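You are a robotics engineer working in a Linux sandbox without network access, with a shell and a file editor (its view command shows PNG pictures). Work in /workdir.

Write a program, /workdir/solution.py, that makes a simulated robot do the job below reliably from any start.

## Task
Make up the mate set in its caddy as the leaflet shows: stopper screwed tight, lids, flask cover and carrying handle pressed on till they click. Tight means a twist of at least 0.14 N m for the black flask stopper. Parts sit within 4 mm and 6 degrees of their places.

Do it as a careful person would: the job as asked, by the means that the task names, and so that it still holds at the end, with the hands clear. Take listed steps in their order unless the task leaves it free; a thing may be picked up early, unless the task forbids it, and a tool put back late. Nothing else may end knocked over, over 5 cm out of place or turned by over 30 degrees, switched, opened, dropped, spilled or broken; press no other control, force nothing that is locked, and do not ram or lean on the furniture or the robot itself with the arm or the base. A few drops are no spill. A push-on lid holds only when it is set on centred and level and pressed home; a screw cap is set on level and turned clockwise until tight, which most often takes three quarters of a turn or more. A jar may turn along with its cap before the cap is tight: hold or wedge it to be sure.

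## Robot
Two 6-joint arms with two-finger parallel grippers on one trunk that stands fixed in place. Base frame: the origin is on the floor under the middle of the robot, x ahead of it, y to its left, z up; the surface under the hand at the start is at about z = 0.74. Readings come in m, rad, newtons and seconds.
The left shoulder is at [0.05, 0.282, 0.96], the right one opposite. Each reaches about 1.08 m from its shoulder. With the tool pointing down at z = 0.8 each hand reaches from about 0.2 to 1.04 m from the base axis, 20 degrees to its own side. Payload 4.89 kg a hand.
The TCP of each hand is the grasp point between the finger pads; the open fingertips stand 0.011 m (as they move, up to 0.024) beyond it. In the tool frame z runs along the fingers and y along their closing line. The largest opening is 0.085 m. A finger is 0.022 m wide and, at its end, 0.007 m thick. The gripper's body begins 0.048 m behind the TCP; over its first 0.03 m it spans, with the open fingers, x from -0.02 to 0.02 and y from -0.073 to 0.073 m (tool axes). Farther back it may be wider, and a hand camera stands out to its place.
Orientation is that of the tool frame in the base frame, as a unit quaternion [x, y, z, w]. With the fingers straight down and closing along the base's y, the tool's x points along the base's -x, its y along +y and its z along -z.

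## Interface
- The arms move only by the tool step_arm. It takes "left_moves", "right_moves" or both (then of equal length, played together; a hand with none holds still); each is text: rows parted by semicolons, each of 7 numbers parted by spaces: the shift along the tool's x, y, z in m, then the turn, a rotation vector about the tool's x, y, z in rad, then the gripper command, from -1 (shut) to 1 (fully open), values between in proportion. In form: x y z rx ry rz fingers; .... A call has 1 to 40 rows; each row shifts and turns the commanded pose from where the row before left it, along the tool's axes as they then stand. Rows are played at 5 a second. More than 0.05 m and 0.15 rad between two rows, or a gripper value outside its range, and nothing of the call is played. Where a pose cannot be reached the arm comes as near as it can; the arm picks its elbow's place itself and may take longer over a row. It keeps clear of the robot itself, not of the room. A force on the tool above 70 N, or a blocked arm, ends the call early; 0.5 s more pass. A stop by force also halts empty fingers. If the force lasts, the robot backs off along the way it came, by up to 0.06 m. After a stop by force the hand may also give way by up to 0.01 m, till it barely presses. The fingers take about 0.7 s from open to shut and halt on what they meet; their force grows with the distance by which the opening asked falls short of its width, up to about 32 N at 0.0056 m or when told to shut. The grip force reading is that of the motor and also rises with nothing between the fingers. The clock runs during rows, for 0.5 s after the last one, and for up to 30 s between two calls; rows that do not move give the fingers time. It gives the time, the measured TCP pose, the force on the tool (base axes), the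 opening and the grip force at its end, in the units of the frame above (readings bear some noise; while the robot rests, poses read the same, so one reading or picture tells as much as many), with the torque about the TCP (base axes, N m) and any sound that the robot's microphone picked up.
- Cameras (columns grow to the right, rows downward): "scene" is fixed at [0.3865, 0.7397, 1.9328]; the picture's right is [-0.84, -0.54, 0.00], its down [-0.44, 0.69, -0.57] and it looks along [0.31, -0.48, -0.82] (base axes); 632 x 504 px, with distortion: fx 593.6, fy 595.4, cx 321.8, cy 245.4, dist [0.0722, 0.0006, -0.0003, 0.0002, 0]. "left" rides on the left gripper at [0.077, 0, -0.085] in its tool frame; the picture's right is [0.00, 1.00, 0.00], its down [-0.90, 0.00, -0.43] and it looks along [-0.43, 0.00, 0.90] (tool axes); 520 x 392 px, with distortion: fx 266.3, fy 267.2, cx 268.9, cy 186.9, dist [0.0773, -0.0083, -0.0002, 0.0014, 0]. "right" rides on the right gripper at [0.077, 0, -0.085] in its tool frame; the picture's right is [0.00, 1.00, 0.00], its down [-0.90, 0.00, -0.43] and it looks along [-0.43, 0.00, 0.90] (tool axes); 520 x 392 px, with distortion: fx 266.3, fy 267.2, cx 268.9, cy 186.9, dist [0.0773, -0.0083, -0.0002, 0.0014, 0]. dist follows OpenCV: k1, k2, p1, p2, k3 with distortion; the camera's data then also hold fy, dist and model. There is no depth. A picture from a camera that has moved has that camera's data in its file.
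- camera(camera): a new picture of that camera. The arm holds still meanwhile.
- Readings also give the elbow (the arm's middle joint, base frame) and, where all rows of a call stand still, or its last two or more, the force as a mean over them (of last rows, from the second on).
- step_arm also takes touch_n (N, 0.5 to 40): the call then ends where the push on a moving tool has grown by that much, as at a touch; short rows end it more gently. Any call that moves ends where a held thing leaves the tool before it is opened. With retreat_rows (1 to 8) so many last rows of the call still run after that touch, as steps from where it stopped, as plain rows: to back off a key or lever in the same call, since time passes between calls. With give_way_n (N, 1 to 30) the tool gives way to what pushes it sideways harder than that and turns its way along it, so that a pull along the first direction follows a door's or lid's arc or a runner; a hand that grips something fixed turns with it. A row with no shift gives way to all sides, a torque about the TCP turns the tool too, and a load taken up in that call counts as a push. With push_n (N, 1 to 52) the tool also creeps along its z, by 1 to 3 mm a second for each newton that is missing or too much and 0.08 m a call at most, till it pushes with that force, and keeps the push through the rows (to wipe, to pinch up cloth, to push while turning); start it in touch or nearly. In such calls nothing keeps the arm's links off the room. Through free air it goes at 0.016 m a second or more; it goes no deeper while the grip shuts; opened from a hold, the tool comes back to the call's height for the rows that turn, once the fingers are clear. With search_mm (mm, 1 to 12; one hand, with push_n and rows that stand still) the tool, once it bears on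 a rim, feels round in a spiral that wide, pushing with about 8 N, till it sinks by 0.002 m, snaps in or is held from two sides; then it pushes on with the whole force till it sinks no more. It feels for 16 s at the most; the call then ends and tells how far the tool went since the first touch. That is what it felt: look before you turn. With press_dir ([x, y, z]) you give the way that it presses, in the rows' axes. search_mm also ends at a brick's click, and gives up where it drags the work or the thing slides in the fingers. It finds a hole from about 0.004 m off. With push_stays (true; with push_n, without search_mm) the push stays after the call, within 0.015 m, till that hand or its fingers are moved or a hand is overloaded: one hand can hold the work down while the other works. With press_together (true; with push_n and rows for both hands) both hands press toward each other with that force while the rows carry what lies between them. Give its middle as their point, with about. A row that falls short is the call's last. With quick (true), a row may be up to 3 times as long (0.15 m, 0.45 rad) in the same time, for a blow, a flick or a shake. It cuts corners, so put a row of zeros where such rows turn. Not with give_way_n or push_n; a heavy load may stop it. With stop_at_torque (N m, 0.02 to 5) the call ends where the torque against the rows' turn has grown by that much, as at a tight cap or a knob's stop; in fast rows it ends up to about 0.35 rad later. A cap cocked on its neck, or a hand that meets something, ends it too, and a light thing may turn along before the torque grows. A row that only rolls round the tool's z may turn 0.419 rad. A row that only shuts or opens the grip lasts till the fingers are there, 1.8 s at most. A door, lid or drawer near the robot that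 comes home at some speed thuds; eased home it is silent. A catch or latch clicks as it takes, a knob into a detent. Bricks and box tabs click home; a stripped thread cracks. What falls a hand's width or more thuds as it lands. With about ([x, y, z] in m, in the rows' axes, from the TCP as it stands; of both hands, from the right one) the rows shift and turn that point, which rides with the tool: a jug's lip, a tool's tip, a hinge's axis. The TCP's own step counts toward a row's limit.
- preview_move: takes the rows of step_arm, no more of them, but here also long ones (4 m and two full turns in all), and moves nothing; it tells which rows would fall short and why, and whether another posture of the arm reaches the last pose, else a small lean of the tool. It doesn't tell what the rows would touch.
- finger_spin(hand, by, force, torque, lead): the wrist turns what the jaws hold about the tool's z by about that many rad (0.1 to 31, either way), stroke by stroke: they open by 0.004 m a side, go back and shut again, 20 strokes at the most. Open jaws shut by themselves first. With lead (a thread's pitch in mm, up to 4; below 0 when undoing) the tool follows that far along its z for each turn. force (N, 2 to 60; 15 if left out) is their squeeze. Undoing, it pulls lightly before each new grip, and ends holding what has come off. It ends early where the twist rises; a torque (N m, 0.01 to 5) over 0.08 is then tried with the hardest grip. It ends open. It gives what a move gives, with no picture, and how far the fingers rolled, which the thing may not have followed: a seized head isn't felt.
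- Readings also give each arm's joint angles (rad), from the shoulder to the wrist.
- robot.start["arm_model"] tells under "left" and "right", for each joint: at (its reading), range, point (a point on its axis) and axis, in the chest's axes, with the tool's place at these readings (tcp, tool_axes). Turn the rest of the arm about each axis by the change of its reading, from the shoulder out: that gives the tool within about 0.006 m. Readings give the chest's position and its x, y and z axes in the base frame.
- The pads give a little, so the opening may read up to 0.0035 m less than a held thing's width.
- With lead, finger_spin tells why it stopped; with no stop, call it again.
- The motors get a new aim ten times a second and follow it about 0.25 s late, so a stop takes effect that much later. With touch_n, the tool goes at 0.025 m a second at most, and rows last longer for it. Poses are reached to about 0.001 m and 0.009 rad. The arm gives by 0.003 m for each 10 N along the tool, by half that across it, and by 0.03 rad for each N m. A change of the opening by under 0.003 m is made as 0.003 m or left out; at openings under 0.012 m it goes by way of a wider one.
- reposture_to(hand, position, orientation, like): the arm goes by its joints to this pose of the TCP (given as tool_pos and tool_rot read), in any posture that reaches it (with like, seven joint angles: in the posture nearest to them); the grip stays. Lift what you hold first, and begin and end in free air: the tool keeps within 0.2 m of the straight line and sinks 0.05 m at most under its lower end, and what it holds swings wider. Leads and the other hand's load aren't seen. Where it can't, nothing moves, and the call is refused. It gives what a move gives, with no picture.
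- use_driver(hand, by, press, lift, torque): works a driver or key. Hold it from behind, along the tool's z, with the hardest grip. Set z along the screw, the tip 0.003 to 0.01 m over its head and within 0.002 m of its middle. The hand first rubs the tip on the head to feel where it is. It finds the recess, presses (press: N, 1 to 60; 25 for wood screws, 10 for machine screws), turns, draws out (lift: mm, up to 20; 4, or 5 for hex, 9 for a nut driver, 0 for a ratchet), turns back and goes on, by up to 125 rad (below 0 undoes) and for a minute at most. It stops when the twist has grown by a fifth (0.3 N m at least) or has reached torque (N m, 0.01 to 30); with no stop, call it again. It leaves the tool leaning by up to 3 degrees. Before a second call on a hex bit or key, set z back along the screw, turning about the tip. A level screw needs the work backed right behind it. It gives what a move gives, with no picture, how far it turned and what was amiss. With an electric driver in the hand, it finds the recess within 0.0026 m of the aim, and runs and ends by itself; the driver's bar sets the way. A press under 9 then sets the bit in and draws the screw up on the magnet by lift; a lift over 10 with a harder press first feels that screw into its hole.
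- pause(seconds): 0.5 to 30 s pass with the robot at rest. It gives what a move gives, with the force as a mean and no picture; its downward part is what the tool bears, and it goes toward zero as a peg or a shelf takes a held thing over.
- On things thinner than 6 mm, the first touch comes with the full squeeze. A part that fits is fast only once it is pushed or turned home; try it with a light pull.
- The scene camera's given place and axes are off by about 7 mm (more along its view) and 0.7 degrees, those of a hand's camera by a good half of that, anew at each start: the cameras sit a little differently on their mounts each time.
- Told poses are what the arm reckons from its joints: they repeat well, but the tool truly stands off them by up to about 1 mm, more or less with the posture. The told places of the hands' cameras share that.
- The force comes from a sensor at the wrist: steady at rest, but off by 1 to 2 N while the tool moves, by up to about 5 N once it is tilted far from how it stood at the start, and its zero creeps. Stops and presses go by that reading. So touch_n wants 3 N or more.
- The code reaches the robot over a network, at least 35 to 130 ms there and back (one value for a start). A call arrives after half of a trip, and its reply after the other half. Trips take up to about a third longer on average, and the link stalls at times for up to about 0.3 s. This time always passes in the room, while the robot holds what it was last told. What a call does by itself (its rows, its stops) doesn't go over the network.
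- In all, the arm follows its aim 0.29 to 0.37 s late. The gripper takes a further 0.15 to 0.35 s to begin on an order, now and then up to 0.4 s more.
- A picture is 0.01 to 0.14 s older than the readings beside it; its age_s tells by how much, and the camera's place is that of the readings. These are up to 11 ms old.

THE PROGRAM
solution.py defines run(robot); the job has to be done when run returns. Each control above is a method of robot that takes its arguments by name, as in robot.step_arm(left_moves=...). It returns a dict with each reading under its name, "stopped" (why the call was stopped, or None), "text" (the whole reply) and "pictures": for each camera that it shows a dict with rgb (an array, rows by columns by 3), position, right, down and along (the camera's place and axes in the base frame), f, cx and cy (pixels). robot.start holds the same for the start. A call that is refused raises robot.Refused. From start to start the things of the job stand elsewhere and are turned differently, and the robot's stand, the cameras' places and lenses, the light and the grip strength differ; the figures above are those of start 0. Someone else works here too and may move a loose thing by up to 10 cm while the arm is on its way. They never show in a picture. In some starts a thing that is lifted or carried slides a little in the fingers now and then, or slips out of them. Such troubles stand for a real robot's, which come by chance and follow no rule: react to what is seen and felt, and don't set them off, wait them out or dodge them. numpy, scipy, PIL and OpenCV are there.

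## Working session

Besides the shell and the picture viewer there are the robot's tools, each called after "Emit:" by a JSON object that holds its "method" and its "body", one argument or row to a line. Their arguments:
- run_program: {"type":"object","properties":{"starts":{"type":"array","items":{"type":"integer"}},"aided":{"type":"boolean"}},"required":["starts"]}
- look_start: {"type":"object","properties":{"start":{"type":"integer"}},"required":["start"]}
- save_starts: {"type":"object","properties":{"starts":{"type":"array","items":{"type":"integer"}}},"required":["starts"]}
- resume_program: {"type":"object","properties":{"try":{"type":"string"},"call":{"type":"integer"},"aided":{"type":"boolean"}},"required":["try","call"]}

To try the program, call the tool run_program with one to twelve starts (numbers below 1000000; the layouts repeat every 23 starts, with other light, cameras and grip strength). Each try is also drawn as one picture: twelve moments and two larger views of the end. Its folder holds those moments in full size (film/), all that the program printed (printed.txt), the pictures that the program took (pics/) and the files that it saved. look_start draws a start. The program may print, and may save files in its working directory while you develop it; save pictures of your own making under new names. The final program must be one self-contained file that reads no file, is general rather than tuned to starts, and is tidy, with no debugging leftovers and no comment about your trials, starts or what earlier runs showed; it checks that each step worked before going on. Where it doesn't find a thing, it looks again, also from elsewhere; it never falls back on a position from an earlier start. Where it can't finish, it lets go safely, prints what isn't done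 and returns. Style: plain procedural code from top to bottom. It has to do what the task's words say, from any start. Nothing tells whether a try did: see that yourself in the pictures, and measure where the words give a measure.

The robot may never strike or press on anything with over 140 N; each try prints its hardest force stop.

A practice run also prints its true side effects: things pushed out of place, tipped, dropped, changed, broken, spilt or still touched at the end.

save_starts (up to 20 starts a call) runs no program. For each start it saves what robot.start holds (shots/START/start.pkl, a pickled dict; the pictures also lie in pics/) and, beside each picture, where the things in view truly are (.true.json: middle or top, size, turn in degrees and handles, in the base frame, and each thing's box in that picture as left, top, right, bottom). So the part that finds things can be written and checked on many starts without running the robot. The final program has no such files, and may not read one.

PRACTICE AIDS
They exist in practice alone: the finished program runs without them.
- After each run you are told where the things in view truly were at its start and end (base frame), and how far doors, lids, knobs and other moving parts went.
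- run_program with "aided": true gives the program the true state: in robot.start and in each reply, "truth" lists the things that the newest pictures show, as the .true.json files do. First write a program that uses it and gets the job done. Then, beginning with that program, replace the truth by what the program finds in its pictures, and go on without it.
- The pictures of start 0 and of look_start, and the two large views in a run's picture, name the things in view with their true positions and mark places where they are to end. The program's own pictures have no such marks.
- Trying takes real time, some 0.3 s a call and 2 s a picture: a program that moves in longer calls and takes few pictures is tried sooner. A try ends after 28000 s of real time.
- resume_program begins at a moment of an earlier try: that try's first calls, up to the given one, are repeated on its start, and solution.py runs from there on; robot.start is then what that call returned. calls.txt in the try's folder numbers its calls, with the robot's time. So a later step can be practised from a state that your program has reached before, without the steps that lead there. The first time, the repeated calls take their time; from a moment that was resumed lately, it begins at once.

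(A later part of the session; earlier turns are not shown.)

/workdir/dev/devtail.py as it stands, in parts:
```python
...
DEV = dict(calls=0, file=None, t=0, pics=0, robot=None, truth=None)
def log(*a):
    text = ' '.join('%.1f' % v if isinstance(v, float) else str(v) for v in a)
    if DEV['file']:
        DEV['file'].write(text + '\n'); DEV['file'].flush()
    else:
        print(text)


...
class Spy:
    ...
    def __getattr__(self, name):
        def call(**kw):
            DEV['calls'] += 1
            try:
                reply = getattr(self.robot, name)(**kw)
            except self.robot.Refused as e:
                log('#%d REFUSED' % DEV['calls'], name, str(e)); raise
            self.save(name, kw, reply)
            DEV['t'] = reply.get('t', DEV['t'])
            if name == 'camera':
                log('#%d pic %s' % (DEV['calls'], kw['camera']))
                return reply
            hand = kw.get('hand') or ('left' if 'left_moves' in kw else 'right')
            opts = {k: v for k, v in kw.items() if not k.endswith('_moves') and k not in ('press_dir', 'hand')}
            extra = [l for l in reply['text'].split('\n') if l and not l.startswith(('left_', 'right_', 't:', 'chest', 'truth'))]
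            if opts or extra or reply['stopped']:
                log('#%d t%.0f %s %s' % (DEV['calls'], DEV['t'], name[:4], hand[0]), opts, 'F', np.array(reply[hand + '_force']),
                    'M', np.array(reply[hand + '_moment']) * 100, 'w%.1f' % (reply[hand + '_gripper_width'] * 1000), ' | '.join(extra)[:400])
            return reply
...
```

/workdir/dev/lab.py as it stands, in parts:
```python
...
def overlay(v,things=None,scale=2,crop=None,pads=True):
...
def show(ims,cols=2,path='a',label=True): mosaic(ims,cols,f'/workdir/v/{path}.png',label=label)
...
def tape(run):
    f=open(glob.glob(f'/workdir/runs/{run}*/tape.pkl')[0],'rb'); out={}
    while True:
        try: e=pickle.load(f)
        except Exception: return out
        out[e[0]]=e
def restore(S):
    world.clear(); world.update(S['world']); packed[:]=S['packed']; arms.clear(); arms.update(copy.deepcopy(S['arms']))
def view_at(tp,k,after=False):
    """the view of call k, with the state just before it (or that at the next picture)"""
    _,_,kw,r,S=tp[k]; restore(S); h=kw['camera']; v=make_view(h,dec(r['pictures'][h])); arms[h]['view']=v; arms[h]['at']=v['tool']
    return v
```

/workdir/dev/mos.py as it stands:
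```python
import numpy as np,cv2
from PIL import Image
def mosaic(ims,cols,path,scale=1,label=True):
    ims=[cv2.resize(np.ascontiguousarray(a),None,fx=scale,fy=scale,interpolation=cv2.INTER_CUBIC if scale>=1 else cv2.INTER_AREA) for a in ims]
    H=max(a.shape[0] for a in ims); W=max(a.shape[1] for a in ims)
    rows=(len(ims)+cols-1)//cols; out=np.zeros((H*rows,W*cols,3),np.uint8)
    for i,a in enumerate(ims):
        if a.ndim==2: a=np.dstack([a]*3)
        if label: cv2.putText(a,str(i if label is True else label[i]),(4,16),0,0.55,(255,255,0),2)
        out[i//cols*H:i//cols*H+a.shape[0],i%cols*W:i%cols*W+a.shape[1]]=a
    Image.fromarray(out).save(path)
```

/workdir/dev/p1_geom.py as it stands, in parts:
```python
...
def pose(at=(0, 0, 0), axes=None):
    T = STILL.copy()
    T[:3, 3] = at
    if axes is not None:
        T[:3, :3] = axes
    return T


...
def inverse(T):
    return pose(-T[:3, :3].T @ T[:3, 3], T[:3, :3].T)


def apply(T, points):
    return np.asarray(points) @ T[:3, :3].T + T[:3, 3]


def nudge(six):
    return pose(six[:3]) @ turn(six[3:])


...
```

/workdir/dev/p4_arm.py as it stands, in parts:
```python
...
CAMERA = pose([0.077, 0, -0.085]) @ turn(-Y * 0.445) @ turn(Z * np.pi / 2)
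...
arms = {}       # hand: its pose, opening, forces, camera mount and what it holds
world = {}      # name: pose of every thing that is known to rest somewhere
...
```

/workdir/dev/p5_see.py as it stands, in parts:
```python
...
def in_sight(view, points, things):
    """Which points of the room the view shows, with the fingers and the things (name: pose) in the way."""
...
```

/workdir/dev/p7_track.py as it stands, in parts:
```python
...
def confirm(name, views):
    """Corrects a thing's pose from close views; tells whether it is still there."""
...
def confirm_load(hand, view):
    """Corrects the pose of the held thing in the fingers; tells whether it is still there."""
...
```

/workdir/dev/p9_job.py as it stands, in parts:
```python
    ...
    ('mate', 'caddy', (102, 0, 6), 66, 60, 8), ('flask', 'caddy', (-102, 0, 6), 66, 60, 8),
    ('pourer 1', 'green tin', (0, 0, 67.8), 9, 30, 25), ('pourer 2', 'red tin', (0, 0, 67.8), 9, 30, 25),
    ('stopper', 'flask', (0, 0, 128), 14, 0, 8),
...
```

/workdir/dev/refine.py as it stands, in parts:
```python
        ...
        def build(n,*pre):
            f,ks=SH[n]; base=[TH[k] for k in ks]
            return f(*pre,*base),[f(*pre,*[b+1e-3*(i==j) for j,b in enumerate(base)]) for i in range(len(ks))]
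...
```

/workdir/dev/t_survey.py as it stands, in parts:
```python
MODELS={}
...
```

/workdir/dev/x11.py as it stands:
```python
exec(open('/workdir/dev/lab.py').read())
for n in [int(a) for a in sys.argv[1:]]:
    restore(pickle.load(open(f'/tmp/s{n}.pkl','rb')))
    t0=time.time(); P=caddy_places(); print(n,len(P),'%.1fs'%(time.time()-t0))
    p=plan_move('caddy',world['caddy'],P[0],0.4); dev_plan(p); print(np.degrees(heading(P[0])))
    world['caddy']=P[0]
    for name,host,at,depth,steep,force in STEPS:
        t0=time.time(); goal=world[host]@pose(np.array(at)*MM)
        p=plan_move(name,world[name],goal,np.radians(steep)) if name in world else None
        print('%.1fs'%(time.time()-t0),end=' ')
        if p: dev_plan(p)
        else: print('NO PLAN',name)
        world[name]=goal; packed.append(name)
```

```bash
cd /workdir/dev; sed -i "s/(0, 0, 67.8), 9, 30, 25/(0, 0, 67.8), 9, 60, 25/g" p9_job.py; python x11.py 27 29 | grep -E "pourer|NO|tin"; python build.py dev
```

```text
0.0s plan green tin right pitch 10 lean 10/10 roll 137/-58 open 79/79 room 12.0/3.3 to [690.  86. 746.]
0.0s plan red tin right pitch 0 lean 0/0 roll 57/-57 open 79/79 room 9.2/5.0 to [690. 154. 746.]
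0.3s plan pourer 1 right pitch 0 lean 0/0 roll 7/-31 open 42/42 room 12.1/12.1 to [690.   86.  813.8]
0.2s NO PLAN pourer 2
0.2s plan green tin right pitch 30 lean 14/30 roll -10/-80 open 79/79 room 7.4/8.3 to [690. -64. 746.]
0.0s plan red tin right pitch 20 lean 20/20 roll 140/-59 open 79/79 room 12.0/2.0 to [690.   4. 746.]
0.2s plan pourer 1 right pitch 0 lean 0/0 roll 6/-41 open 42/42 room 12.1/12.1 to [690.  -64.  813.8]
0.3s plan pourer 2 right pitch 0 lean 0/0 roll 44/-6 open 42/42 room 6.7/12.1 to [690.    4.  813.8]
0.0s NO PLAN stopper
1453 lines
```

Emit:
{"method": "run_program", "body": {
  "starts": [16,27]
}}

```text
start 16: the program ran to its end; ended at 517 s after 217 calls; force stops 0; side effects: mate yerba tin on the floor; mate pourer is still touched; mate pourer does not stay where it was left; mate divider does not stay where it was left; mate flask does not stay where it was left; mate pourer does not stay where it was left; picture: runs/009_start16/film.png
truly, at the start (base frame, m): mate caddy middle [0.822, -0.066, 0.768], turned -4.0 degrees; caddy divider middle [0.83, 0.18, 0.784], turned 0.0 degrees; caddy divider middle [0.875, 0.18, 0.784], turned 0.0 degrees; caddy divider middle [0.92, 0.18, 0.784], turned 0.0 degrees; slim blue flask middle [0.854, 0.27, 0.822], turned 21.0 degrees; small wooden mate middle [0.735, 0.137, 0.791], turned -104.0 degrees; steel mate straw middle [0.93, 0.275, 0.826], turned -90.0 degrees; straw brush middle [0.93, 0.335, 0.813], turned -90.0 degrees; green yerba tin middle [0.892, -0.348, 0.789], turned 87.0 degrees; white pourer middle [0.852, -0.252, 0.764], turned -161.0 degrees; red sugar tin middle [1.01, -0.27, 0.784], turned -169.0 degrees; white pourer middle [0.825, -0.39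, 0.764], turned -90.0 degrees; black flask stopper middle [0.761, 0.321, 0.765], turned -15.0 degrees; steel flask cover middle [0.671, 0.347, 0.769], turned -45.0 degrees; green tin lid middle [0.729, -0.314, 0.769], turned -78.0 degrees; red tin lid middle [0.74, -0.39, 0.769], turned 180.0 degrees
truly, at the end (base frame, m): mate caddy middle [0.714, -0.054, 0.768], turned 88.0 degrees; caddy divider middle [0.701, -0.107, 0.785], turned -62.0 degrees; caddy divider middle [0.707, -0.04, 0.789], turned 89.0 degrees; caddy divider middle [0.704, 0.013, 0.812], turned -88.0 degrees; slim blue flask middle [0.704, -0.169, 0.823], turned -12.0 degrees; small wooden mate middle [0.705, 0.049, 0.788], turned -166.0 degrees; steel mate straw middle [0.93, 0.275, 0.826], turned -90.0 degrees; green yerba tin middle [0.087, -0.763, 0.029], turned 83.0 degrees; white pourer middle [0.696, -0.071, 0.817], turned -102.0 degrees; red sugar tin middle [0.702, -0.023, 0.829], turned -69.0 degrees; white pourer middle [0.706, -0.017, 0.879], turned -12.0 degrees; black flask stopper middle [0.761, 0.321, 0.765], turned -15.0 degrees; steel flask cover middle [0.671, 0.347, 0.769], turned -45.0 degrees; green tin lid middle [0.729, -0.314, 0.769], turned -78.0 degrees; red tin lid middle [0.74, -0.39, 0.769], turned 180.0 degrees; carrying handle middle [0.83, -0.47, 0.858], turned 0.0 degrees

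    ~~~~~~~~^^^^^^^^^^^^^^
  File "solution.py", line 1308, in fit_part
    seat = bring(robot, plan, host, depth * MM)
  File "solution.py", line 1251, in bring
    travel(robot, hand, pose(Z * (depth + 0.02)) @ seat @ inverse(arm['hold']))
    ~~~~~~^^^^^^^^^^^^^^^^^^^^^^^^^^^^^^^^^^^^^^^^^^^^^^^^^^^^^^^^^^^^^^^^^^^^^
  File "solution.py", line 513, in travel
    raise Trouble('the %s hand did not arrive: %s' % (hand, reply['stopped']))
<run_path>.Trouble: the right hand did not arrive: None

t 516 cpu 39 packed 8

start 27: the program ran to its end; ended at 500 s after 200 calls; force stops 0; side effects: mate pourer is still touched; picture: runs/009_start27/film.png
truly, at the start (base frame, m): mate caddy middle [0.824, 0.124, 0.768], turned 37.0 degrees; caddy divider middle [0.828, 0.378, 0.784], turned 0.0 degrees; caddy divider middle [0.873, 0.379, 0.784], turned 0.0 degrees; caddy divider middle [0.918, 0.379, 0.784], turned 0.0 degrees; slim blue flask middle [0.823, 0.509, 0.822], turned -33.0 degrees; small wooden mate middle [0.743, 0.375, 0.791], turned -90.0 degrees; steel mate straw middle [0.927, 0.474, 0.826], turned -90.0 degrees; straw brush middle [0.927, 0.534, 0.813], turned -90.0 degrees; green yerba tin middle [0.899, -0.078, 0.789], turned -5.0 degrees; white pourer middle [0.823, -0.161, 0.764], turned 53.0 degrees; red sugar tin middle [0.91, -0.19, 0.789], turned -90.0 degrees; white pourer middle [0.984, -0.146, 0.764], turned -179.0 degrees; black flask stopper middle [0.694, 0.461, 0.766], turned -121.0 degrees; steel flask cover middle [0.669, 0.547, 0.769], turned -62.0 degrees; green tin lid middle [0.744, -0.071, 0.769], turned -153.0 degrees; red tin lid middle [0.74, -0.19, 0.769], turned 180.0 degrees
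truly, at the end (base frame, m): mate caddy middle [0.701, 0.102, 0.768], turned 89.0 degrees; caddy divider middle [0.69, 0.035, 0.781], turned -91.0 degrees; caddy divider middle [0.69, 0.088, 0.789], turned -63.0 degrees; caddy divider middle [0.69, 0.157, 0.795], turned -90.0 degrees; slim blue flask middle [0.173, -0.098, 0.117], turned 11.0 degrees; small wooden mate middle [0.69, 0.216, 0.809], turned 174.0 degrees; steel mate straw middle [0.927, 0.474, 0.826], turned -90.0 degrees; straw brush middle [0.927, 0.534, 0.814], turned -90.0 degrees; green yerba tin middle [0.685, 0.078, 0.83], turned -134.0 degrees; white pourer middle [0.682, 0.092, 0.88], turned 111.0 degrees; red sugar tin middle [0.693, 0.168, 0.836], turned 147.0 degrees; white pourer middle [0.984, -0.146, 0.764], turned -179.0 degrees; black flask stopper middle [0.694, 0.461, 0.766], turned -121.0 degrees; steel flask cover middle [0.669, 0.547, 0.769], turned -62.0 degrees; green tin lid middle [0.744, -0.071, 0.769], turned -153.0 degrees; red tin lid middle [0.74, -0.19, 0.769], turned 180.0 degrees

    ~~~~~~~~^^^^^^^^^^^^^^
  File "solution.py", line 1308, in fit_part
    seat = bring(robot, plan, host, depth * MM)
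  File "solution.py", line 1251, in bring
    travel(robot, hand, pose(Z * (depth + 0.02)) @ seat @ inverse(arm['hold']))
    ~~~~~~^^^^^^^^^^^^^^^^^^^^^^^^^^^^^^^^^^^^^^^^^^^^^^^^^^^^^^^^^^^^^^^^^^^^^
  File "solution.py", line 513, in travel
    raise Trouble('the %s hand did not arrive: %s' % (hand, reply['stopped']))
<run_path>.Trouble: the right hand did not arrive: None

t 500 cpu 34 packed 7
```

```bash
cd /workdir; sed -n '/==== caddy/,/==== red tin/p' runs/009_start16/log.txt | cut -c1-330
```

```text
==== caddy call 28 t 68
plan caddy right pitch 0 lean 0/0 roll 22/-70 open 33/33 room 12.0/12.0 to [690. -60. 740.]
#29 t99 step r {} F [0.  0.3 0.3] M [-4.  1. -1.] w32.6 right joints allow a turn about the tool's z of: [0.349, -5.585]
#30 t104 step r {} F [ 0.2 -0.4  0.9] M [6. 1. 0.] w32.6 right joints allow a turn about the tool's z of: [2.618, -3.316]
#31 pic right
  confirm caddy [0.6 0.1 0.2] [ 0.1  0.  -0.1] n282 e85 w83 c84
#32 t105 step r {} F [-0.1 -0.4  0.7] M [ 6. -2.  1.] w32.6 right joints allow a turn about the tool's z of: [2.618, -3.316]
#33 t108 step r {'touch_n': 6} F [0.  0.  0.8] M [ 1. -1.  1.] w32.6 right joints allow a turn about the tool's z of: [2.618, -3.316]
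#34 pic right
  confirm caddy [ 0.   0.1 -0.1] [0.4 0.1 0. ] n426 e84 w82 c86
#35 t110 step r {} F [-0.4 -0.2  0.8] M [ -3. -29.  -8.] w9.0 right joints allow a turn about the tool's z of: [2.618, -3.316]
width 9.0 9.0
grip off [ 0.2 -0.3  0.2  7.8 -2.6 -1. ]
#36 t112 step r {} F [ 0.4 -0.4 -4.1] M [20.  4. -3.] w9.0 right joints allow a turn about the tool's z of: [2.618, -3.316]
#37 t117 step r {} F [ 0.2  0.  -2.7] M [ 1. 15.  0.] w9.0 right joints allow a turn about the tool's z of: [4.189, -1.745]
#38 pic right
  load caddy [0.2 0.  1.2] [-0.1 -0.1  0. ] n103 e76 w67 c78
#39 t118 step r {} F [ 0.3  0.  -2.7] M [ 0. 15.  2.] w9.0 right joints allow a turn about the tool's z of: [4.189, -1.745]
#40 t120 step r {'touch_n': 5} F [ 0.2 -0.3 -2.6] M [ 8. 15.  1.] w9.0 right joints allow a turn about the tool's z of: [4.189, -1.745] | stopped in row 7 (right hand): the force on the tool changed by as much as was asked; the commanded pose now lies on the row's line, as far along as the tool got
down 0.7
#41 t122 step r {} F [0.2 0.  0.3] M [-1.  2. -1.] w32.3 right joints allow a turn about the tool's z of: [4.189, -1.745]
#42 t123 step r {} F [ 0.1 -0.2 -0.6] M [ 3.  0. -1.] w32.3 right joints allow a turn about the tool's z of: [4.189, -1.745]
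#43 pic right
  confirm caddy [ 0.  -0.2  0.5] [-0.  -0.   0.4] n282 e82 w79 c94
==== divider 1 call 43 t 123
plan divider 1 left pitch 0 lean 0/0 roll 98/32 open 30/30 room 12.0/12.0 to [ 690.4 -128.3  746.5]
#44 t128 step r {} F [ 0.5 -0.2  0.1] M [ 5.  8. -1.] w32.3 right joints allow a turn about the tool's z of: [3.491, -2.443]
#45 t130 step l {} F [-0.3  0.5 -0.2] M [-8. -6.  0.] w30.4 left joints allow a turn about the tool's z of: [2.443, -3.491]
#46 t134 step l {} F [-0.2 -0.5  1.3] M [ 6. -4.  2.] w30.4 left joints allow a turn about the tool's z of: [4.712, -1.222]
#47 pic left
  confirm divider 1 [-0.9 -0.6 -0. ] [-0.   0.  -0.3] n50 e85 w73 c77
#48 t136 step l {} F [-0.2  0.1  0.6] M [-2. -4.  2.] w30.4 left joints allow a turn about the tool's z of: [4.712, -1.222]
#49 t139 step l {'touch_n': 6} F [-0.7  0.5  1. ] M [ -7. -11.   3.] w30.4 left joints allow a turn about the tool's z of: [4.712, -1.222]
#50 pic left
  confirm divider 1 [ 0.3 -0.1 -0.1] [ 0.  -0.   0.4] n161 e84 w78 c71
#51 t140 step l {} F [-0.6  0.3  1. ] M [ -4. -11.   3.] w6.1 left joints allow a turn about the tool's z of: [4.712, -1.222]
width 6.1 6.0
grip off [-0.7  0.6  0.1 -0.1 -5.6  7.8]
#52 t142 step l {} F [0.  0.5 0.1] M [-5. -1. -1.] w6.1 left joints allow a turn about the tool's z of: [4.712, -1.222]
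#53 t147 step l {} F [-0.3  0.1  0.8] M [-1. -4.  2.] w6.1 left joints allow a turn about the tool's z of: [3.491, -2.443]
#54 pic left
  load divider 1 [ 0.2 -0.1 -0.9] [-0.  -0.2 -0. ] n55 e74 w72 c76
  confirm caddy [-1.8 -1.8 -0.6] [ 0.1 -0.   0.1] n473 e86 w83 c91
#55 t149 step l {} F [-1.  -0.3  0.1] M [  6. -15.   1.] w6.1 left joints allow a turn about the tool's z of: [3.491, -2.443]
#56 t150 step l {} F [-0.2  0.1  0.5] M [-2. -5.  1.] w6.1 left joints allow a turn about the tool's z of: [3.491, -2.443]
#57 pic left
  load divider 1 [1.9 0.1 0. ] [-0.1  2.2 -0. ] n63 e80 w77 c72
aim [  0.2  -3.   46.3 -38.7   0.5   4.6]
#58 t151 step l {} F [-0.3  0.3  0.2] M [-4. -5.  1.] w6.1 left joints allow a turn about the tool's z of: [3.491, -2.443]
#59 t152 step l {'touch_n': 5} F [0.  0.6 2.2] M [-7.  0.  1.] w6.1 left joints allow a turn about the tool's z of: [3.491, -2.443] | stopped in row 3 (left hand): the force on the tool changed by as much as was asked; the commanded pose now lies on the row's line, as far along as the tool got
touch 39.1 [ 0.1  0.8 39.1  2.1  0.5 -4.9]
#60 t154 step l {'push_n': 15} F [-4.4  3.  14.1] M [  6. -17.   8.] w6.1 left joints allow a turn about the tool's z of: [3.491, -2.443]
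pressed 38.1
#61 t168 step l {'push_n': 15, 'search_mm': 4} F [0.2 0.6 1.5] M [2. 4. 3.] w6.1 left joints allow a turn about the tool's z of: [3.491, -2.443] | the left tool went since the first touch: [-0.0071, 0.0014, -0.0159] | stopped in row 8 (left hand): it sank and bears again, or is held from two sides; the commanded pose is now the 
searched 22.3 [  3.8  -3.2  22.3  65.9 -67.1 -40.2]
#62 t170 step l {} F [0.2 0.1 0.5] M [1. 4. 0.] w30.1 left joints allow a turn about the tool's z of: [3.491, -2.443]
#63 t171 step l {} F [ 0.6  0.1 -0.1] M [ 0.  9. -3.] w30.1 left joints allow a turn about the tool's z of: [3.491, -2.443]
#64 pic left
  confirm caddy [ 4.6 -1.9 -0.1] [-0.  -0.   0.1] n470 e82 w81 c91
  free divider 1 [-11.9   0.2  26.2] [-4.7  2.7 -2.9] n83 e65 w60 c84
  confirm divider 1 [-4.  -1.1  0. ] [-2.9 -0.  -1.9] n79 e70 w19 c83
==== divider 2 call 64 t 171
plan divider 2 left pitch 0 lean 0/0 roll 97/28 open 30/30 room 12.0/12.0 to [692.8 -63.9 745.8]
#65 t173 step l {} F [0.7 0.2 0.1] M [-1. 10. -3.] w30.1 left joints allow a turn about the tool's z of: [3.491, -2.443]
#66 t177 step l {} F [-0.3 -0.3  0.5] M [ 6. -5.  0.] w30.1 left joints allow a turn about the tool's z of: [4.712, -1.222]
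#67 pic left
  confirm divider 2 [-1.  -0.7 -0. ] [-0.   0.   0.1] n68 e86 w69 c78
#68 t178 step l {} F [-0.5 -0.6  0.3] M [10. -8.  2.] w30.1 left joints allow a turn about the tool's z of: [4.712, -1.222]
#69 t181 step l {'touch_n': 6} F [-0.7  0.6  1.9] M [ -9. -11.   3.] w30.1 left joints allow a turn about the tool's z of: [4.712, -1.222]
#70 pic left
  confirm divider 2 [ 0.  -0.1 -0.1] [ 0. -0.  0.] n158 e80 w71 c85
#71 t183 step l {} F [-0.4  0.6  1.7] M [-10.  -9.   3.] w6.1 left joints allow a turn about the tool's z of: [4.712, -1.222]
width 6.1 6.0
grip off [-0.3  0.3  0.1  0.2  2.9  5. ]
#72 t184 step l {} F [0.4 0.  0.8] M [2. 7. 1.] w6.1 left joints allow a turn about the tool's z of: [4.712, -1.222]
#73 t189 step l {} F [ 0.4 -0.6  1.1] M [9. 5. 2.] w6.1 left joints allow a turn about the tool's z of: [3.491, -2.618]
#74 pic left
  load divider 2 [-0.  -0.1 -0.6] [-0.  -0.2 -0.1] n55 e79 w69 c78
  confirm caddy [ 0.3 -0.4  0.2] [ 0.1  0.2 -0. ] n522 e79 w77 c89
#75 t191 step l {} F [ 0.2 -0.1  1.2] M [2. 4. 1.] w6.1 left joints allow a turn about the tool's z of: [3.491, -2.443]
#76 t192 step l {} F [-0.1 -0.2  0.4] M [ 5. -1.  2.] w6.1 left joints allow a turn about the tool's z of: [3.491, -2.443]
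#77 pic left
  load divider 2 [ 1.5  0.1 -0.1] [-0.1  1.7 -0. ] n60 e83 w77 c78
aim [  0.1  -2.3  46.  -27.    3.    0.7]
#78 t193 step l {} F [0.  0.3 1.1] M [-3. -1.  2.] w6.1 left joints allow a turn about the tool's z of: [3.491, -2.443]
#79 t194 step l {'touch_n': 5} F [0.  0.5 1.6] M [-9. -5.  1.] w6.1 left joints allow a turn about the tool's z of: [3.491, -2.443] | stopped in row 3 (left hand): the force on the tool changed by as much as was asked; the commanded pose now lies on the row's line, as far along as the tool got
touch 39.5 [-1.  -0.2 39.5 -2.2  2.8 -0.7]
#80 t196 step l {'push_n': 15} F [-3.9  2.1 12.5] M [ -1. -16.   6.] w6.1 left joints allow a turn about the tool's z of: [3.491, -2.443]
pressed 36.5
#81 t213 step l {'push_n': 15, 'search_mm': 4} F [-2.7  2.5  5.9] M [  2. -19.   8.] w6.1 left joints allow a turn about the tool's z of: [3.491, -2.443] | the left tool went since the first touch: [0.0036, 0.0012, -0.0046]
searched 32.0 [-1.4  2.9 32.   3.7  2.1 45.3]
#82 t216 step l {} F [-0.6  0.7  0.2] M [-11. -10.   1.] w30.1 left joints allow a turn about the tool's z of: [3.491, -2.443]
#83 t217 step l {} F [ 0.  -0.1  0.6] M [ 3. -1.  0.] w30.1 left joints allow a turn about the tool's z of: [3.491, -2.443]
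#84 pic left
  confirm caddy [ 6.2  1.9 -0.2] [-0.  -0.4 -0.3] n582 e81 w79 c89
  free divider 2 [0.3 4.2 1.2] [ 3.  -4.5  1.2] n59 e33 w33 c81
  confirm divider 2 [0.1 2.4 0. ] [-0.1  0.   0. ] n59 e32 w32 c80
==== divider 3 call 84 t 217
plan divider 3 left pitch 0 lean 0/0 roll 97/23 open 30/30 room 12.0/12.0 to [699.    5.6 745.9]
#85 t218 step l {} F [-0.1  0.1  0.5] M [ 0. -3. -1.] w30.1 left joints allow a turn about the tool's z of: [3.491, -2.443]
#86 t222 step l {} F [-0.6 -0.3  0.4] M [  4. -11.   0.] w30.1 left joints allow a turn about the tool's z of: [4.712, -1.222]
#87 pic left
  confirm divider 3 [-0.7 -1.1 -0. ] [-0.  -0.  -0.5] n51 e84 w74 c78
#88 t223 step l {} F [-0.2 -0.2  1. ] M [ 4. -5. -1.] w30.1 left joints allow a turn about the tool's z of: [4.712, -1.222]
#89 t226 step l {'touch_n': 6} F [-0.2  0.3  1.1] M [-3. -3.  2.] w30.1 left joints allow a turn about the tool's z of: [4.712, -1.222]
#90 pic left
  confirm divider 3 [ 0.  -0.1 -0. ] [ 0.  -0.   0.4] n152 e83 w77 c76
#91 t228 step l {} F [-0.5  0.6  1.9] M [-2. -9.  1.] w6.1 left joints allow a turn about the tool's z of: [4.712, -1.222]
width 6.1 6.0
grip off [-0.4 -0.  -0.6  2.8  3.1  9.4]
#92 t230 step l {} F [-0.1 -0.3  0.5] M [ 5. -3.  0.] w6.1 left joints allow a turn about the tool's z of: [4.712, -1.222]
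#93 t234 step l {} F [-0.8  0.6  0.4] M [ -9. -12.   2.] w6.1 left joints allow a turn about the tool's z of: [3.491, -2.618]
#94 pic left
  load divider 3 [ 0.2 -0.1 -0.5] [ 0.  -0.1 -0.1] n54 e76 w60 c78
  confirm caddy [ 0.2 -0.1 -0. ] [-0.   0.3 -0. ] n459 e74 w71 c89
#95 t237 step l {} F [-0.1 -0.3  1. ] M [ 6. -2.  2.] w6.1 left joints allow a turn about the tool's z of: [3.316, -2.618]
#96 t238 step l {} F [-0.2  0.2  1.1] M [-1. -3.  2.] w6.1 left joints allow a turn about the tool's z of: [3.316, -2.618]
#97 pic left
  load divider 3 [ 1.5  0.1 -0.1] [-0.2  1.8 -0. ] n61 e82 w69 c75
aim [ -0.4  -2.2  46.9 -24.4   1.6  -0.2]
#98 t239 step l {} F [-0.1  0.4  0.3] M [-3. -2.  0.] w6.1 left joints allow a turn about the tool's z of: [3.316, -2.618]
#99 t240 step l {'touch_n': 5} F [0.  0.3 2.3] M [-5. -5.  1.] w6.1 left joints allow a turn about the tool's z of: [3.316, -2.618] | stopped in row 4 (left hand): the force on the tool changed by as much as was asked; the commanded pose now lies on the row's line, as far along as the tool got
touch 40.0 [-0.1 -0.1 40.  -0.4  1.6 -1.1]
#100 t242 step l {'push_n': 15} F [-4.5  1.4 13.7] M [ -9. -12.   1.] w6.1 left joints allow a turn about the tool's z of: [3.316, -2.618]
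pressed 38.2
#101 t259 step l {'push_n': 15, 'search_mm': 4} F [3.1 1.9 6.7] M [ -2. -34.   3.] w6.1 left joints allow a turn about the tool's z of: [3.491, -2.443] | the left tool went since the first touch: [0.0004, -0.0019, -0.0057]
searched 32.6 [ 2.1  0.8 32.6  9.5  0.8 59. ]
#102 t261 step l {} F [-0.2  0.7  1.2] M [-9. -3. -1.] w30.1 left joints allow a turn about the tool's z of: [3.491, -2.443]
#103 t263 step l {} F [0.4 0.1 0.4] M [-1.  6. -1.] w30.1 left joints allow a turn about the tool's z of: [3.491, -2.443]
#104 pic left
  confirm caddy [ 4.3  2.4 -0. ] [-0.  -0.3 -0.7] n494 e74 w72 c88
  free divider 3 [-1.7  1.2 -1.1] [0.1 0.4 4.5] n49 e55 w51 c80
  confirm divider 3 [-1.7  1.2 -0. ] [0.1 0.  4.4] n60 e65 w50 c81
==== green tin call 104 t 263
plan green tin right pitch 0 lean 0/0 roll 7/-73 open 79/79 room 12.1/5.0 to [703.5 -93.9 745.8]
#105 t268 step l {} F [ 0.3 -0.8  0.6] M [13.  2.  1.] w30.1 left joints allow a turn about the tool's z of: [2.443, -3.491]
#106 t270 step r {} F [0.2 0.3 0.1] M [-4.  6. -1.] w79.7 right joints allow a turn about the tool's z of: [3.491, -2.443]
#107 t274 step r {} F [0.6 0.  1. ] M [ 2. 10.  1.] w79.7 right joints allow a turn about the tool's z of: [2.793, -3.142]
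#108 pic right
  confirm green tin [-0.1 -0.1  0.2] [-0.  0.  0.] n154 e80 w78 c57
#109 t275 step r {} F [ 0.2  0.  -0.4] M [-2.  2.  0.] w79.7 right joints allow a turn about the tool's z of: [2.793, -3.142]
#110 t278 step r {'touch_n': 6} F [0.3 0.3 0.4] M [-5.  4. -1.] w79.7 right joints allow a turn about the tool's z of: [2.793, -3.142]
#111 pic right
  confirm green tin [-0.1  0.1  0.3] [-0.   0.   0.1] n306 e79 w78 c66
#112 t281 step r {} F [ 0.3 -0.5  0.5] M [6. 6. 0.] w56.3 right joints allow a turn about the tool's z of: [2.793, -3.142]
width 56.3 55.2
grip off [ 0.   0.1  0.1  3.6 -1.5  1. ]
#113 t282 step r {} F [ 0.3  0.4 -1.1] M [-5.  3. -3.] w56.3 right joints allow a turn about the tool's z of: [2.793, -3.142]
#114 t288 step r {} F [-0.2  0.   0. ] M [ 0. -1.  1.] w56.3 right joints allow a turn about the tool's z of: [4.189, -1.745]
#115 pic right
  load green tin [ 0.1 -0.  -0.4] [-0.1  0.3  0. ] n152 e80 w76 c78
  confirm caddy [2.2 1.9 0.2] [ 0.1 -1.  -0.1] n223 e64 w61 c92
#116 t290 step r {} F [ 0.   0.4 -0.3] M [-6.  4. -3.] w56.3 right joints allow a turn about the tool's z of: [4.189, -1.745]
#117 t291 step r {} F [-0.1 -0.2  0.6] M [4. 0. 1.] w56.3 right joints allow a turn about the tool's z of: [4.189, -1.745]
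#118 pic right
  load green tin [ 0.1  0.  -0.1] [-0.   0.1  0. ] n152 e76 w71 c80
aim [-0.1 -1.5 72.4  2.3 -0.6  5.3]
#119 t292 step r {} F [-0.1 -0.3 -0.2] M [ 4. -1.  1.] w56.3 right joints allow a turn about the tool's z of: [4.189, -1.745]
#120 t294 step r {'touch_n': 5} F [-0.2  0.4  1.7] M [-5. -2.  2.] w56.3 right joints allow a turn about the tool's z of: [4.189, -1.745] | stopped in row 10 (right hand): the force on the tool changed by as much as was asked; the commanded pose now lies on the row's line, as far along as the tool got
touch 48.2 [ 0.6 -0.9 48.2  3.1  0.  -4.8]
#121 t297 step r {'push_n': 8} F [-0.3  0.5  6.2] M [-11.  13.   2.] w56.3 right joints allow a turn about the tool's z of: [4.189, -1.745]
pressed 48.0
#122 t314 step r {'push_n': 8, 'search_mm': 4} F [ 0.7 -2.5  8.2] M [-14.  11.   4.] w55.0 right joints allow a turn about the tool's z of: [4.189, -1.745] | the right tool went since the first touch: [-0.0009, -0.0003, -0.001]
searched 47.0 [ -0.1  -0.6  47.   -4.    4.4 -16.1]
#123 t316 step r {} F [-0.4  0.   0.1] M [ 3. -3. -2.] w79.7 right joints allow a turn about the tool's z of: [4.189, -1.745]
#124 t317 step r {} F [-0.4  0.1 -0.2] M [-3. -5. -1.] w79.7 right joints allow a turn about the tool's z of: [4.189, -1.745]
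#125 pic right
  confirm caddy [-0.9 -0.3  1. ] [-0.3  0.9 -0.1] n397 e66 w65 c86
  free green tin [ 1.1 -1.9 16.4] [-2.8 -2.1  0.1] n143 e40 w23 c59
  confirm green tin [ 1.6 -3.7  0. ] [-0.2 -2.  -0.1] n138 e30 w15 c49
==== red tin call 125 t 317
```

View /workdir/runs/009_start16/film.png

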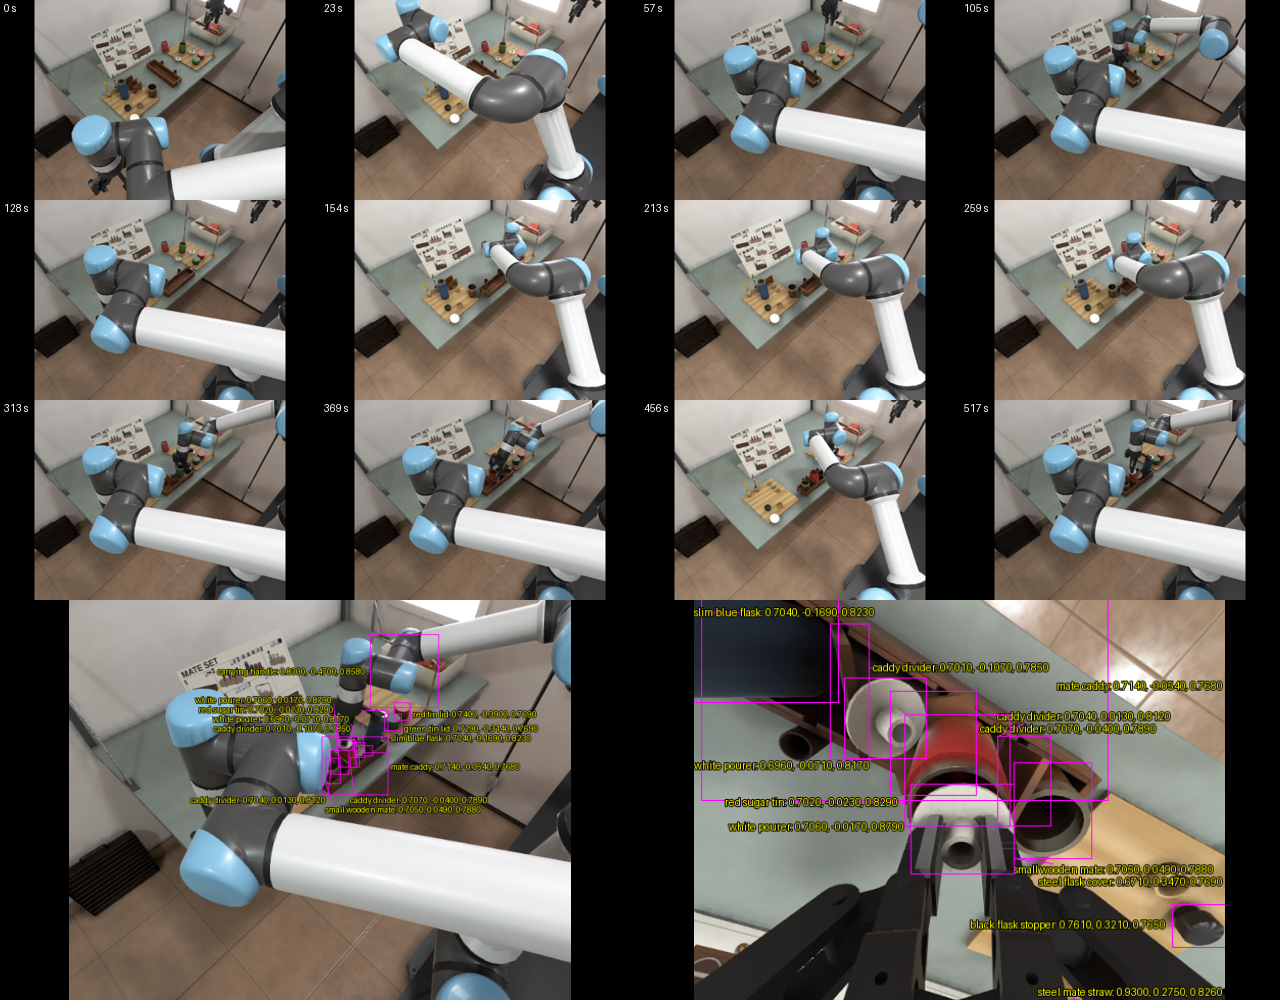

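```bash
cd /workdir/dev; export OMP_NUM_THREADS=1 OPENBLAS_NUM_THREADS=1; python - <<'E'
s=open('devtail.py').read()
s=s.replace("if l and not l.startswith(('left_', 'right_', 't:', 'chest', 'truth'))]","if l and not l.startswith(('left_', 'right_', 't:', 'chest', 'truth')) and 'joints allow' not in l]\n            extra = [l.split('; the commanded')[0].replace('the force on the tool changed by as much as was asked', 'touch').replace('stopped in row', 'stop').replace(' (left hand)', '').replace(' (right hand)', '') for l in extra]")
open('devtail.py','w').write(s)
E
cat > pic.py <<'E'
# pic.py run call[:x0,y0,x1,y1][r] ... : overlay with the state at the NEXT picture (i.e. after fits); 'r' = raw
exec(open('/workdir/dev/lab.py').read())
tp=tape(sys.argv[1]); ims=[]; labs=[]; sc=float(os.environ.get('S',1.5))
for a in sys.argv[2:]:
    raw=a.endswith('r'); a=a.rstrip('r'); k,*c=a.split(':'); k=int(k); c=[int(x) for x in c[0].split(',')] if c else None
    v=view_at(tp,k); h=v['hand']
    if not raw:
        if arms[h]['held']: confirm_load(h,v)
        if 'caddy' in world and in_sight(v,apply(world['caddy'],MODELS['caddy']['edges'][:,:3]),{}).sum()>50: confirm('caddy',[v])
    if raw:
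        im=cv2.resize(np.clip(v['image']*float(os.environ.get('G',1)),0,255).astype(np.uint8),None,fx=sc,fy=sc,interpolation=cv2.INTER_CUBIC)
        if c: im=im[int(c[1]*sc):int(c[3]*sc),int(c[0]*sc):int(c[2]*sc)]
    else: im=overlay(v,scale=sc,crop=c)
    ims.append(im); labs.append(k)
show(ims,int(os.environ.get('C',2)),label=labs)
E
S=2.2 python pic.py 009_start16 54:120,0,420,300 57:120,0,420,300 54:120,0,420,300r 57:120,0,420,300r
```

```text
  load divider 1 [ 0.2 -0.1 -0.9] [-0.  -0.2 -0. ] n55 e74 w72 c76
  confirm caddy [-1.8 -1.8 -0.6] [ 0.1 -0.   0.1] n473 e86 w83 c91
  load divider 1 [1.9 0.1 0. ] [-0.1  2.2 -0. ] n63 e80 w77 c72
  confirm caddy [-0.3  0.  -0.2] [ 0. -0.  0.] n372 e87 w84 c92
```

View /workdir/v/a.png

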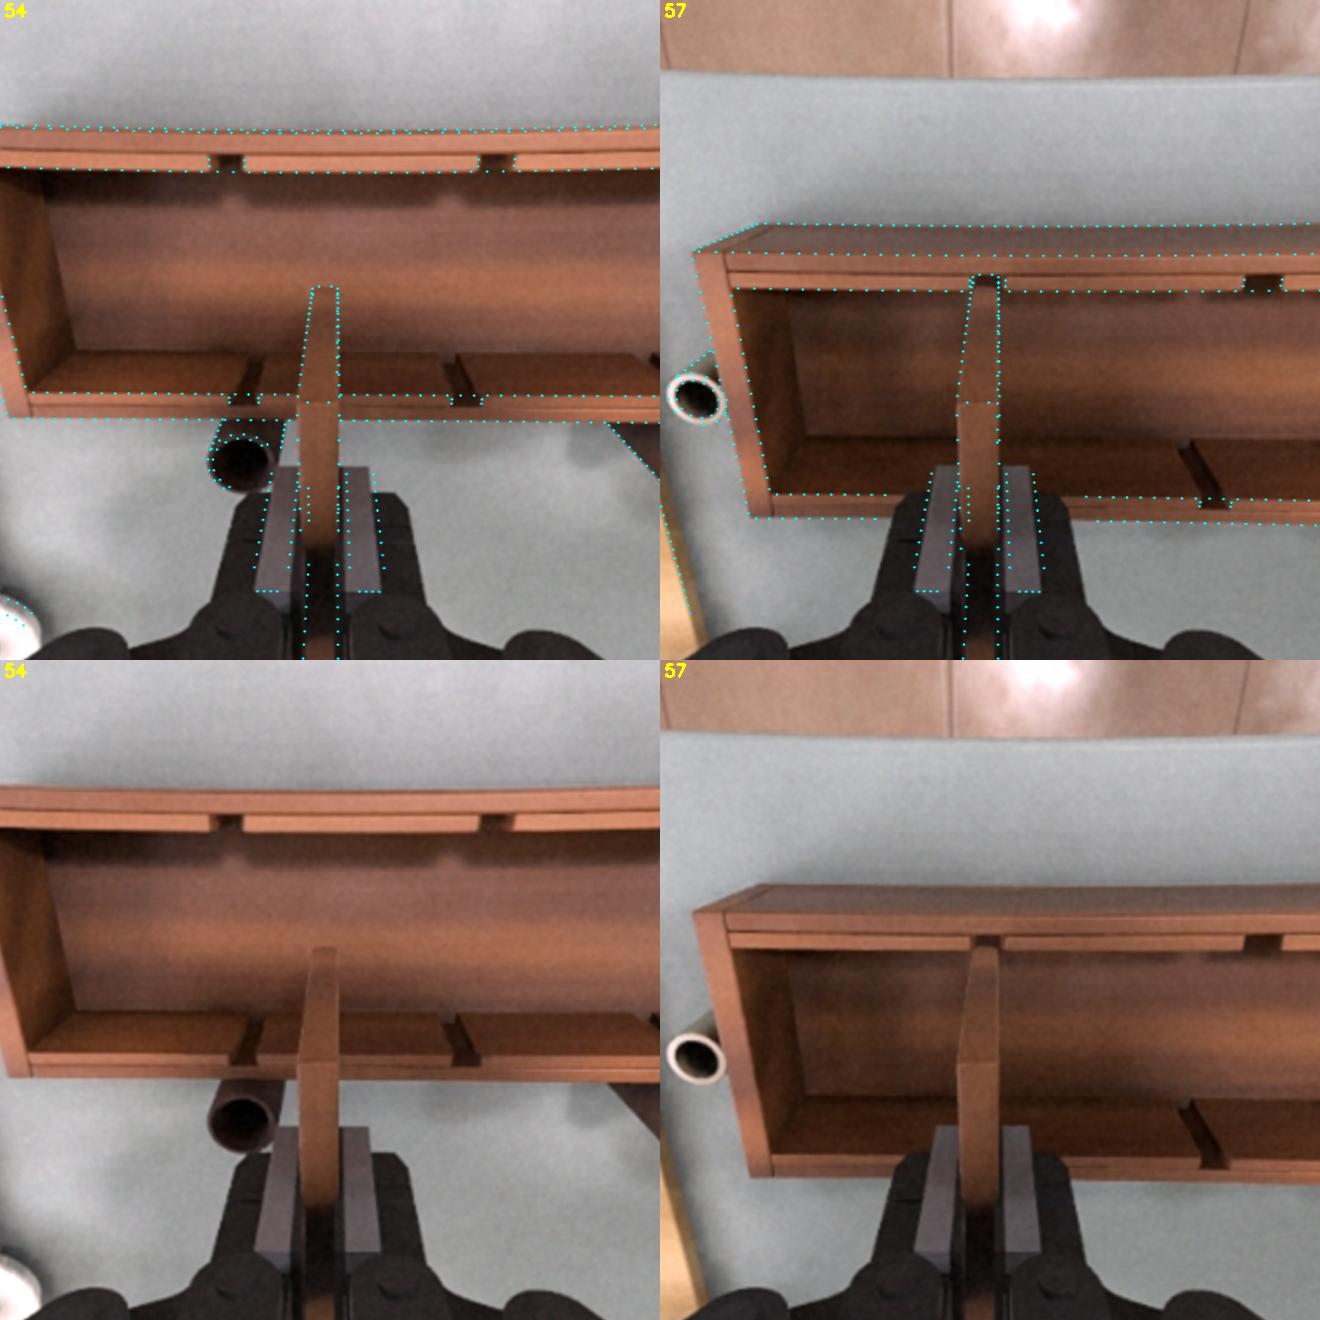

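```bash
cd /workdir/dev; export OMP_NUM_THREADS=1 OPENBLAS_NUM_THREADS=1; cat > x12.py <<'E'
exec(open('/workdir/dev/lab.py').read())
tp=tape(sys.argv[1]); hand=sys.argv[2]
def told(r): return pose(r[hand+'_tool_pos'],Rotation.from_quat(r[hand+'_tool_rot']).as_matrix())
C=told(tp[0][3]); last=None
for k in sorted(tp)[1:int(sys.argv[3])]:
    _,name,kw,r,S=tp[k]
    if name=='camera':
        if kw['camera']==hand:
            p=r['pictures'][hand]; u,_,v=np.linalg.svd(np.column_stack([p['right'],p['down'],p['along']])); T=pose(p['position'],u@v)@inverse(CAMERA)
            print('   pic',k,(T[:3,3]-C[:3,3])*1000, Rotation.from_matrix(T[:3,:3]@C[:3,:3].T).as_rotvec()*1000,'pic-told',(T[:3,3]-last[:3,3])*1000)
        continue
    if hand+'_moves' in kw:
        B=C
        for row in kw[hand+'_moves'].split(';'): C=C@nudge(np.array(row.split()[:6],float))
        T=last=told(r)
        print(k,'moved',(C[:3,3]-B[:3,3])*1000,'err',(T[:3,3]-C[:3,3])*1000, Rotation.from_matrix(T[:3,:3]@C[:3,:3].T).as_rotvec()*1000, 'STOP' if r['stopped'] else '')
        if r['stopped']: break
E
python x12.py 009_start27 left 62 | tail -32
```

```text
1 moved [-0.  -0.  14.3] err [-0.2  0.6 -0.1] [0. 0. 0.] 
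4 moved [ 44.  -15.4   0.1] err [ 0.1 -0.2  0.1] [-2.  2. -2.] 
   pic 5 [ 0.8 -0.8 -0.4] [-2.3  0.2 -2.6] pic-told [ 0.7 -0.6 -0.5]
6 moved [119.    1.7   0.3] err [-0.3  0.1  0.5] [-2.3 -0.2 -2.6] 
   pic 7 [ 0.3 -0.5 -0.4] [-2.9 -0.8 -3.4] pic-told [ 0.6 -0.6 -0.8]
8 moved [-39.8  89.3   0.2] err [-0.7  0.1  0.1] [-0.3 -3.9  1.7] 
   pic 9 [ 0.1 -0.1 -0.7] [-0.6 -4.8  0.4] pic-told [ 0.8 -0.2 -0.8]
10 moved [ -19.6 -120.3    0.1] err [-0.5  0.4 -0.2] [-0.6 -4.8  1. ] 
   pic 11 [-0.2 -0.3 -0.9] [-2.1 -6.2 -0.5] pic-told [ 0.3 -0.7 -0.7]
12 moved [ -59.5 -249.8    0. ] err [-0.   0.1 -0.4] [ 0.  -0.9 -2.9] 
   pic 13 [ 0.5 -0.6 -0.8] [-0.2 -2.8 -3.7] pic-told [ 0.5 -0.7 -0.4]
14 moved [ 58.6 150.5  -0.1] err [-0.4  0.4 -0.2] [ 2.4 -1.6  1.4] 
   pic 15 [ 0.   0.4 -1.2] [ 2.2 -3.3  0.3] pic-told [ 0.5 -0.  -1. ]
16 moved [-278.8  238.9   10.9] err [-1.1 -0.6 -0.6] [ 4.2 -1.3  6.3] 
30 moved [0. 0. 0.] err [-1.  -0.7 -0.6] [ 4.2 -1.3  6.3] 
31 moved [ 295.  -340.  -241.2] err [0.7 0.3 0. ] [2.4 0.  5.2] 
   pic 32 [ 1.2 -0.1 -0.8] [ 1.3 -2.2  2.7] pic-told [ 0.5 -0.4 -0.8]
33 moved [  1.3   1.2 -11.7] err [0.6 0.9 0.2] [ 2.1 -3.3 -1. ] 
34 moved [ -0.3  -0.7 -60.3] err [0.7 0.4 0. ] [ 6.2 -1.2  5.5] 
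   pic 35 [ 1.6  0.1 -0.8] [ 3.6 -2.9  3.8] pic-told [ 0.9 -0.3 -0.8]
36 moved [0. 0. 0.] err [0.6 0.5 0. ] [ 4.9 -3.8  3.6] 
37 moved [ 0.2  0.3 60. ] err [0.4 0.4 0. ] [3.7 0.  5.5] 
38 moved [-142.9  -40.2  -29.3] err [0.3 0.1 0. ] [ 1.2  2.9 -0.1] 
   pic 39 [ 1.2 -0.6 -0.7] [-0.2  0.5 -0.6] pic-told [ 0.9 -0.7 -0.7]
40 moved [ -0.   -0.  -14.1] err [ 0.5 -0.2 -0.4] [-0.8 -3.6  1.9] 
41 moved [ -0.1   0.  -18.5] err [ 0.3 -0.3  2. ] [-4.3 -4.9  4.4] STOP
```

```bash
cd /workdir/dev; export OMP_NUM_THREADS=1 OPENBLAS_NUM_THREADS=1; python x12.py 009_start16 left 62 | tail -22; tail -12 ../runs/009_start27/calls.txt; grep -n "travel\|did not" ../runs/009_start27/log.txt | tail -3; tail -32 ../runs/009_start27/log.txt | head -12 | cut -c1-250
```

```text
10 moved [ -20.  -120.4   -0.6] err [-0.8  0.3  0.3] [ 0.3 -3.1  0.9] 
   pic 11 [-1.2 -0.7 -0.7] [-1.2 -3.6  0.6] pic-told [-0.4 -0.9 -1. ]
12 moved [ -59.4 -249.9    0.3] err [-0.9 -0.   0.3] [ 1.3 -1.1 -1.7] 
   pic 13 [-1.4 -0.6 -0.8] [-0.6 -1.5 -0.2] pic-told [-0.6 -0.6 -1.1]
14 moved [ 60.3 149.9   0.2] err [-0.4  0.1  0.2] [-1.8  1.1 -1.5] 
   pic 15 [-1.3 -0.6 -1. ] [-3.2  2.4 -2.3] pic-told [-0.9 -0.7 -1.2]
16 moved [-280.7  239.3   10.3] err [0.1 0.3 0.5] [2.8 2.4 1.7] 
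45 moved [0. 0. 0.] err [0.2 0.3 0.5] [2.8 2.4 1.7] 
46 moved [ 329.6 -321.7 -213.8] err [ 0.3  0.5 -0.7] [0.  2.4 4.8] 
   pic 47 [-0.4 -0.2 -1.6] [-0.8  2.5  4.8] pic-told [-0.7 -0.7 -0.9]
48 moved [ -0.9   0.5 -10.6] err [ 0.6  0.8 -0. ] [-3.6  2.5  3.3] 
49 moved [ -0.3  -0.1 -60.6] err [-0.   1.2 -0.2] [3.5 3.9 1.8] 
   pic 50 [-0.1  0.2 -1.4] [1.7 3.3 2.3] pic-told [-0.1 -1.  -1.2]
51 moved [0. 0. 0.] err [ 0.1  1.2 -0.1] [2.1 2.5 1.8] 
52 moved [-0.1  0.1 60. ] err [ 0.5  1.2 -0.4] [2.1 2.5 1.8] 
53 moved [-113.7 -282.3   -3.5] err [ 1.1 -0.  -0.5] [2.8 4.4 3.6] 
   pic 54 [ 1.  -0.6 -1.6] [1.8 4.8 5.9] pic-told [-0.2 -0.6 -1. ]
55 moved [-26.7 -25.5  -1.8] err [ 0.9  0.7 -0.8] [-0.1  6.   0.7] 
56 moved [  0.7  -0.7 -13.7] err [ 1.   0.6 -0. ] [-1.9  5.2  3.4] 
   pic 57 [ 0.5 -0.3 -1.5] [-2.   5.9  5. ] pic-told [-0.5 -0.9 -1.5]
58 moved [ 0.6  0.2 -3.2] err [ 0.5  1.1 -0.6] [-1.4  5.8  0.1] 
59 moved [  0.7  -0.6 -46.7] err [ 0.8  0.8 42.5] [-0.9  3.7 -4.8] STOP
189 477.9 s step_arm
190 479.7 s step_arm
191 484.5 s step_arm
192 484.6 s camera
193 485.6 s step_arm
194 488.8 s step_arm
195 488.9 s camera
196 490.7 s step_arm
197 492.0 s step_arm
198 497.1 s step_arm
199 497.2 s camera
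200 499.9 s step_arm
368:  File "solution.py", line 513, in travel
369:    raise Trouble('the %s hand did not arrive: %s' % (hand, reply['stopped']))
370:<run_path>.Trouble: the right hand did not arrive: None
#195 pic right
  confirm pourer 1 [-0.1 -0.   0. ] [0. 0. 0.] n142 e87 w85 c84
#196 t491 step r {} F [ 0.2 -0.5  0.3] M [5. 2. 1.] w18.9 right joints allow a turn about the tool's z of: [2.793, -3.142]
width 18.9 17.6
grip off [ 0.  -1.1  0.7  0.1  1.5 -0.1]
#197 t492 step r {} F [ 0.4 -0.9 -0.5] M [13.  5.  0.] w18.9 right joints allow a turn about the tool's z of: [2.793, -3.142]
#198 t497 step r {} F [ 0.3 -0.4 -0.3] M [5. 2. 2.] w18.9 right joints allow a turn about the tool's z of: [3.491, -2.618]
#199 pic right
  load pourer 1 [ 0.5 -0.1 -0.8] [ 0.   0.9 -0. ] n52 e80 w78 c53
  confirm caddy [ 1.2 -1.2  0. ] [-0.1  1.5 -0.1] n175 e28 w18 c63
  confirm green tin [-1.5  1.4 -0. ] [-0.3 -0.3 -0.2] n146 e17 w7 c41
#200 t500 step r {} F [-0.8  0.8 31.5] M [14. 29. -1.] w18.9 right joints allow a turn about the tool's z of: [3.491, -2.443]
```

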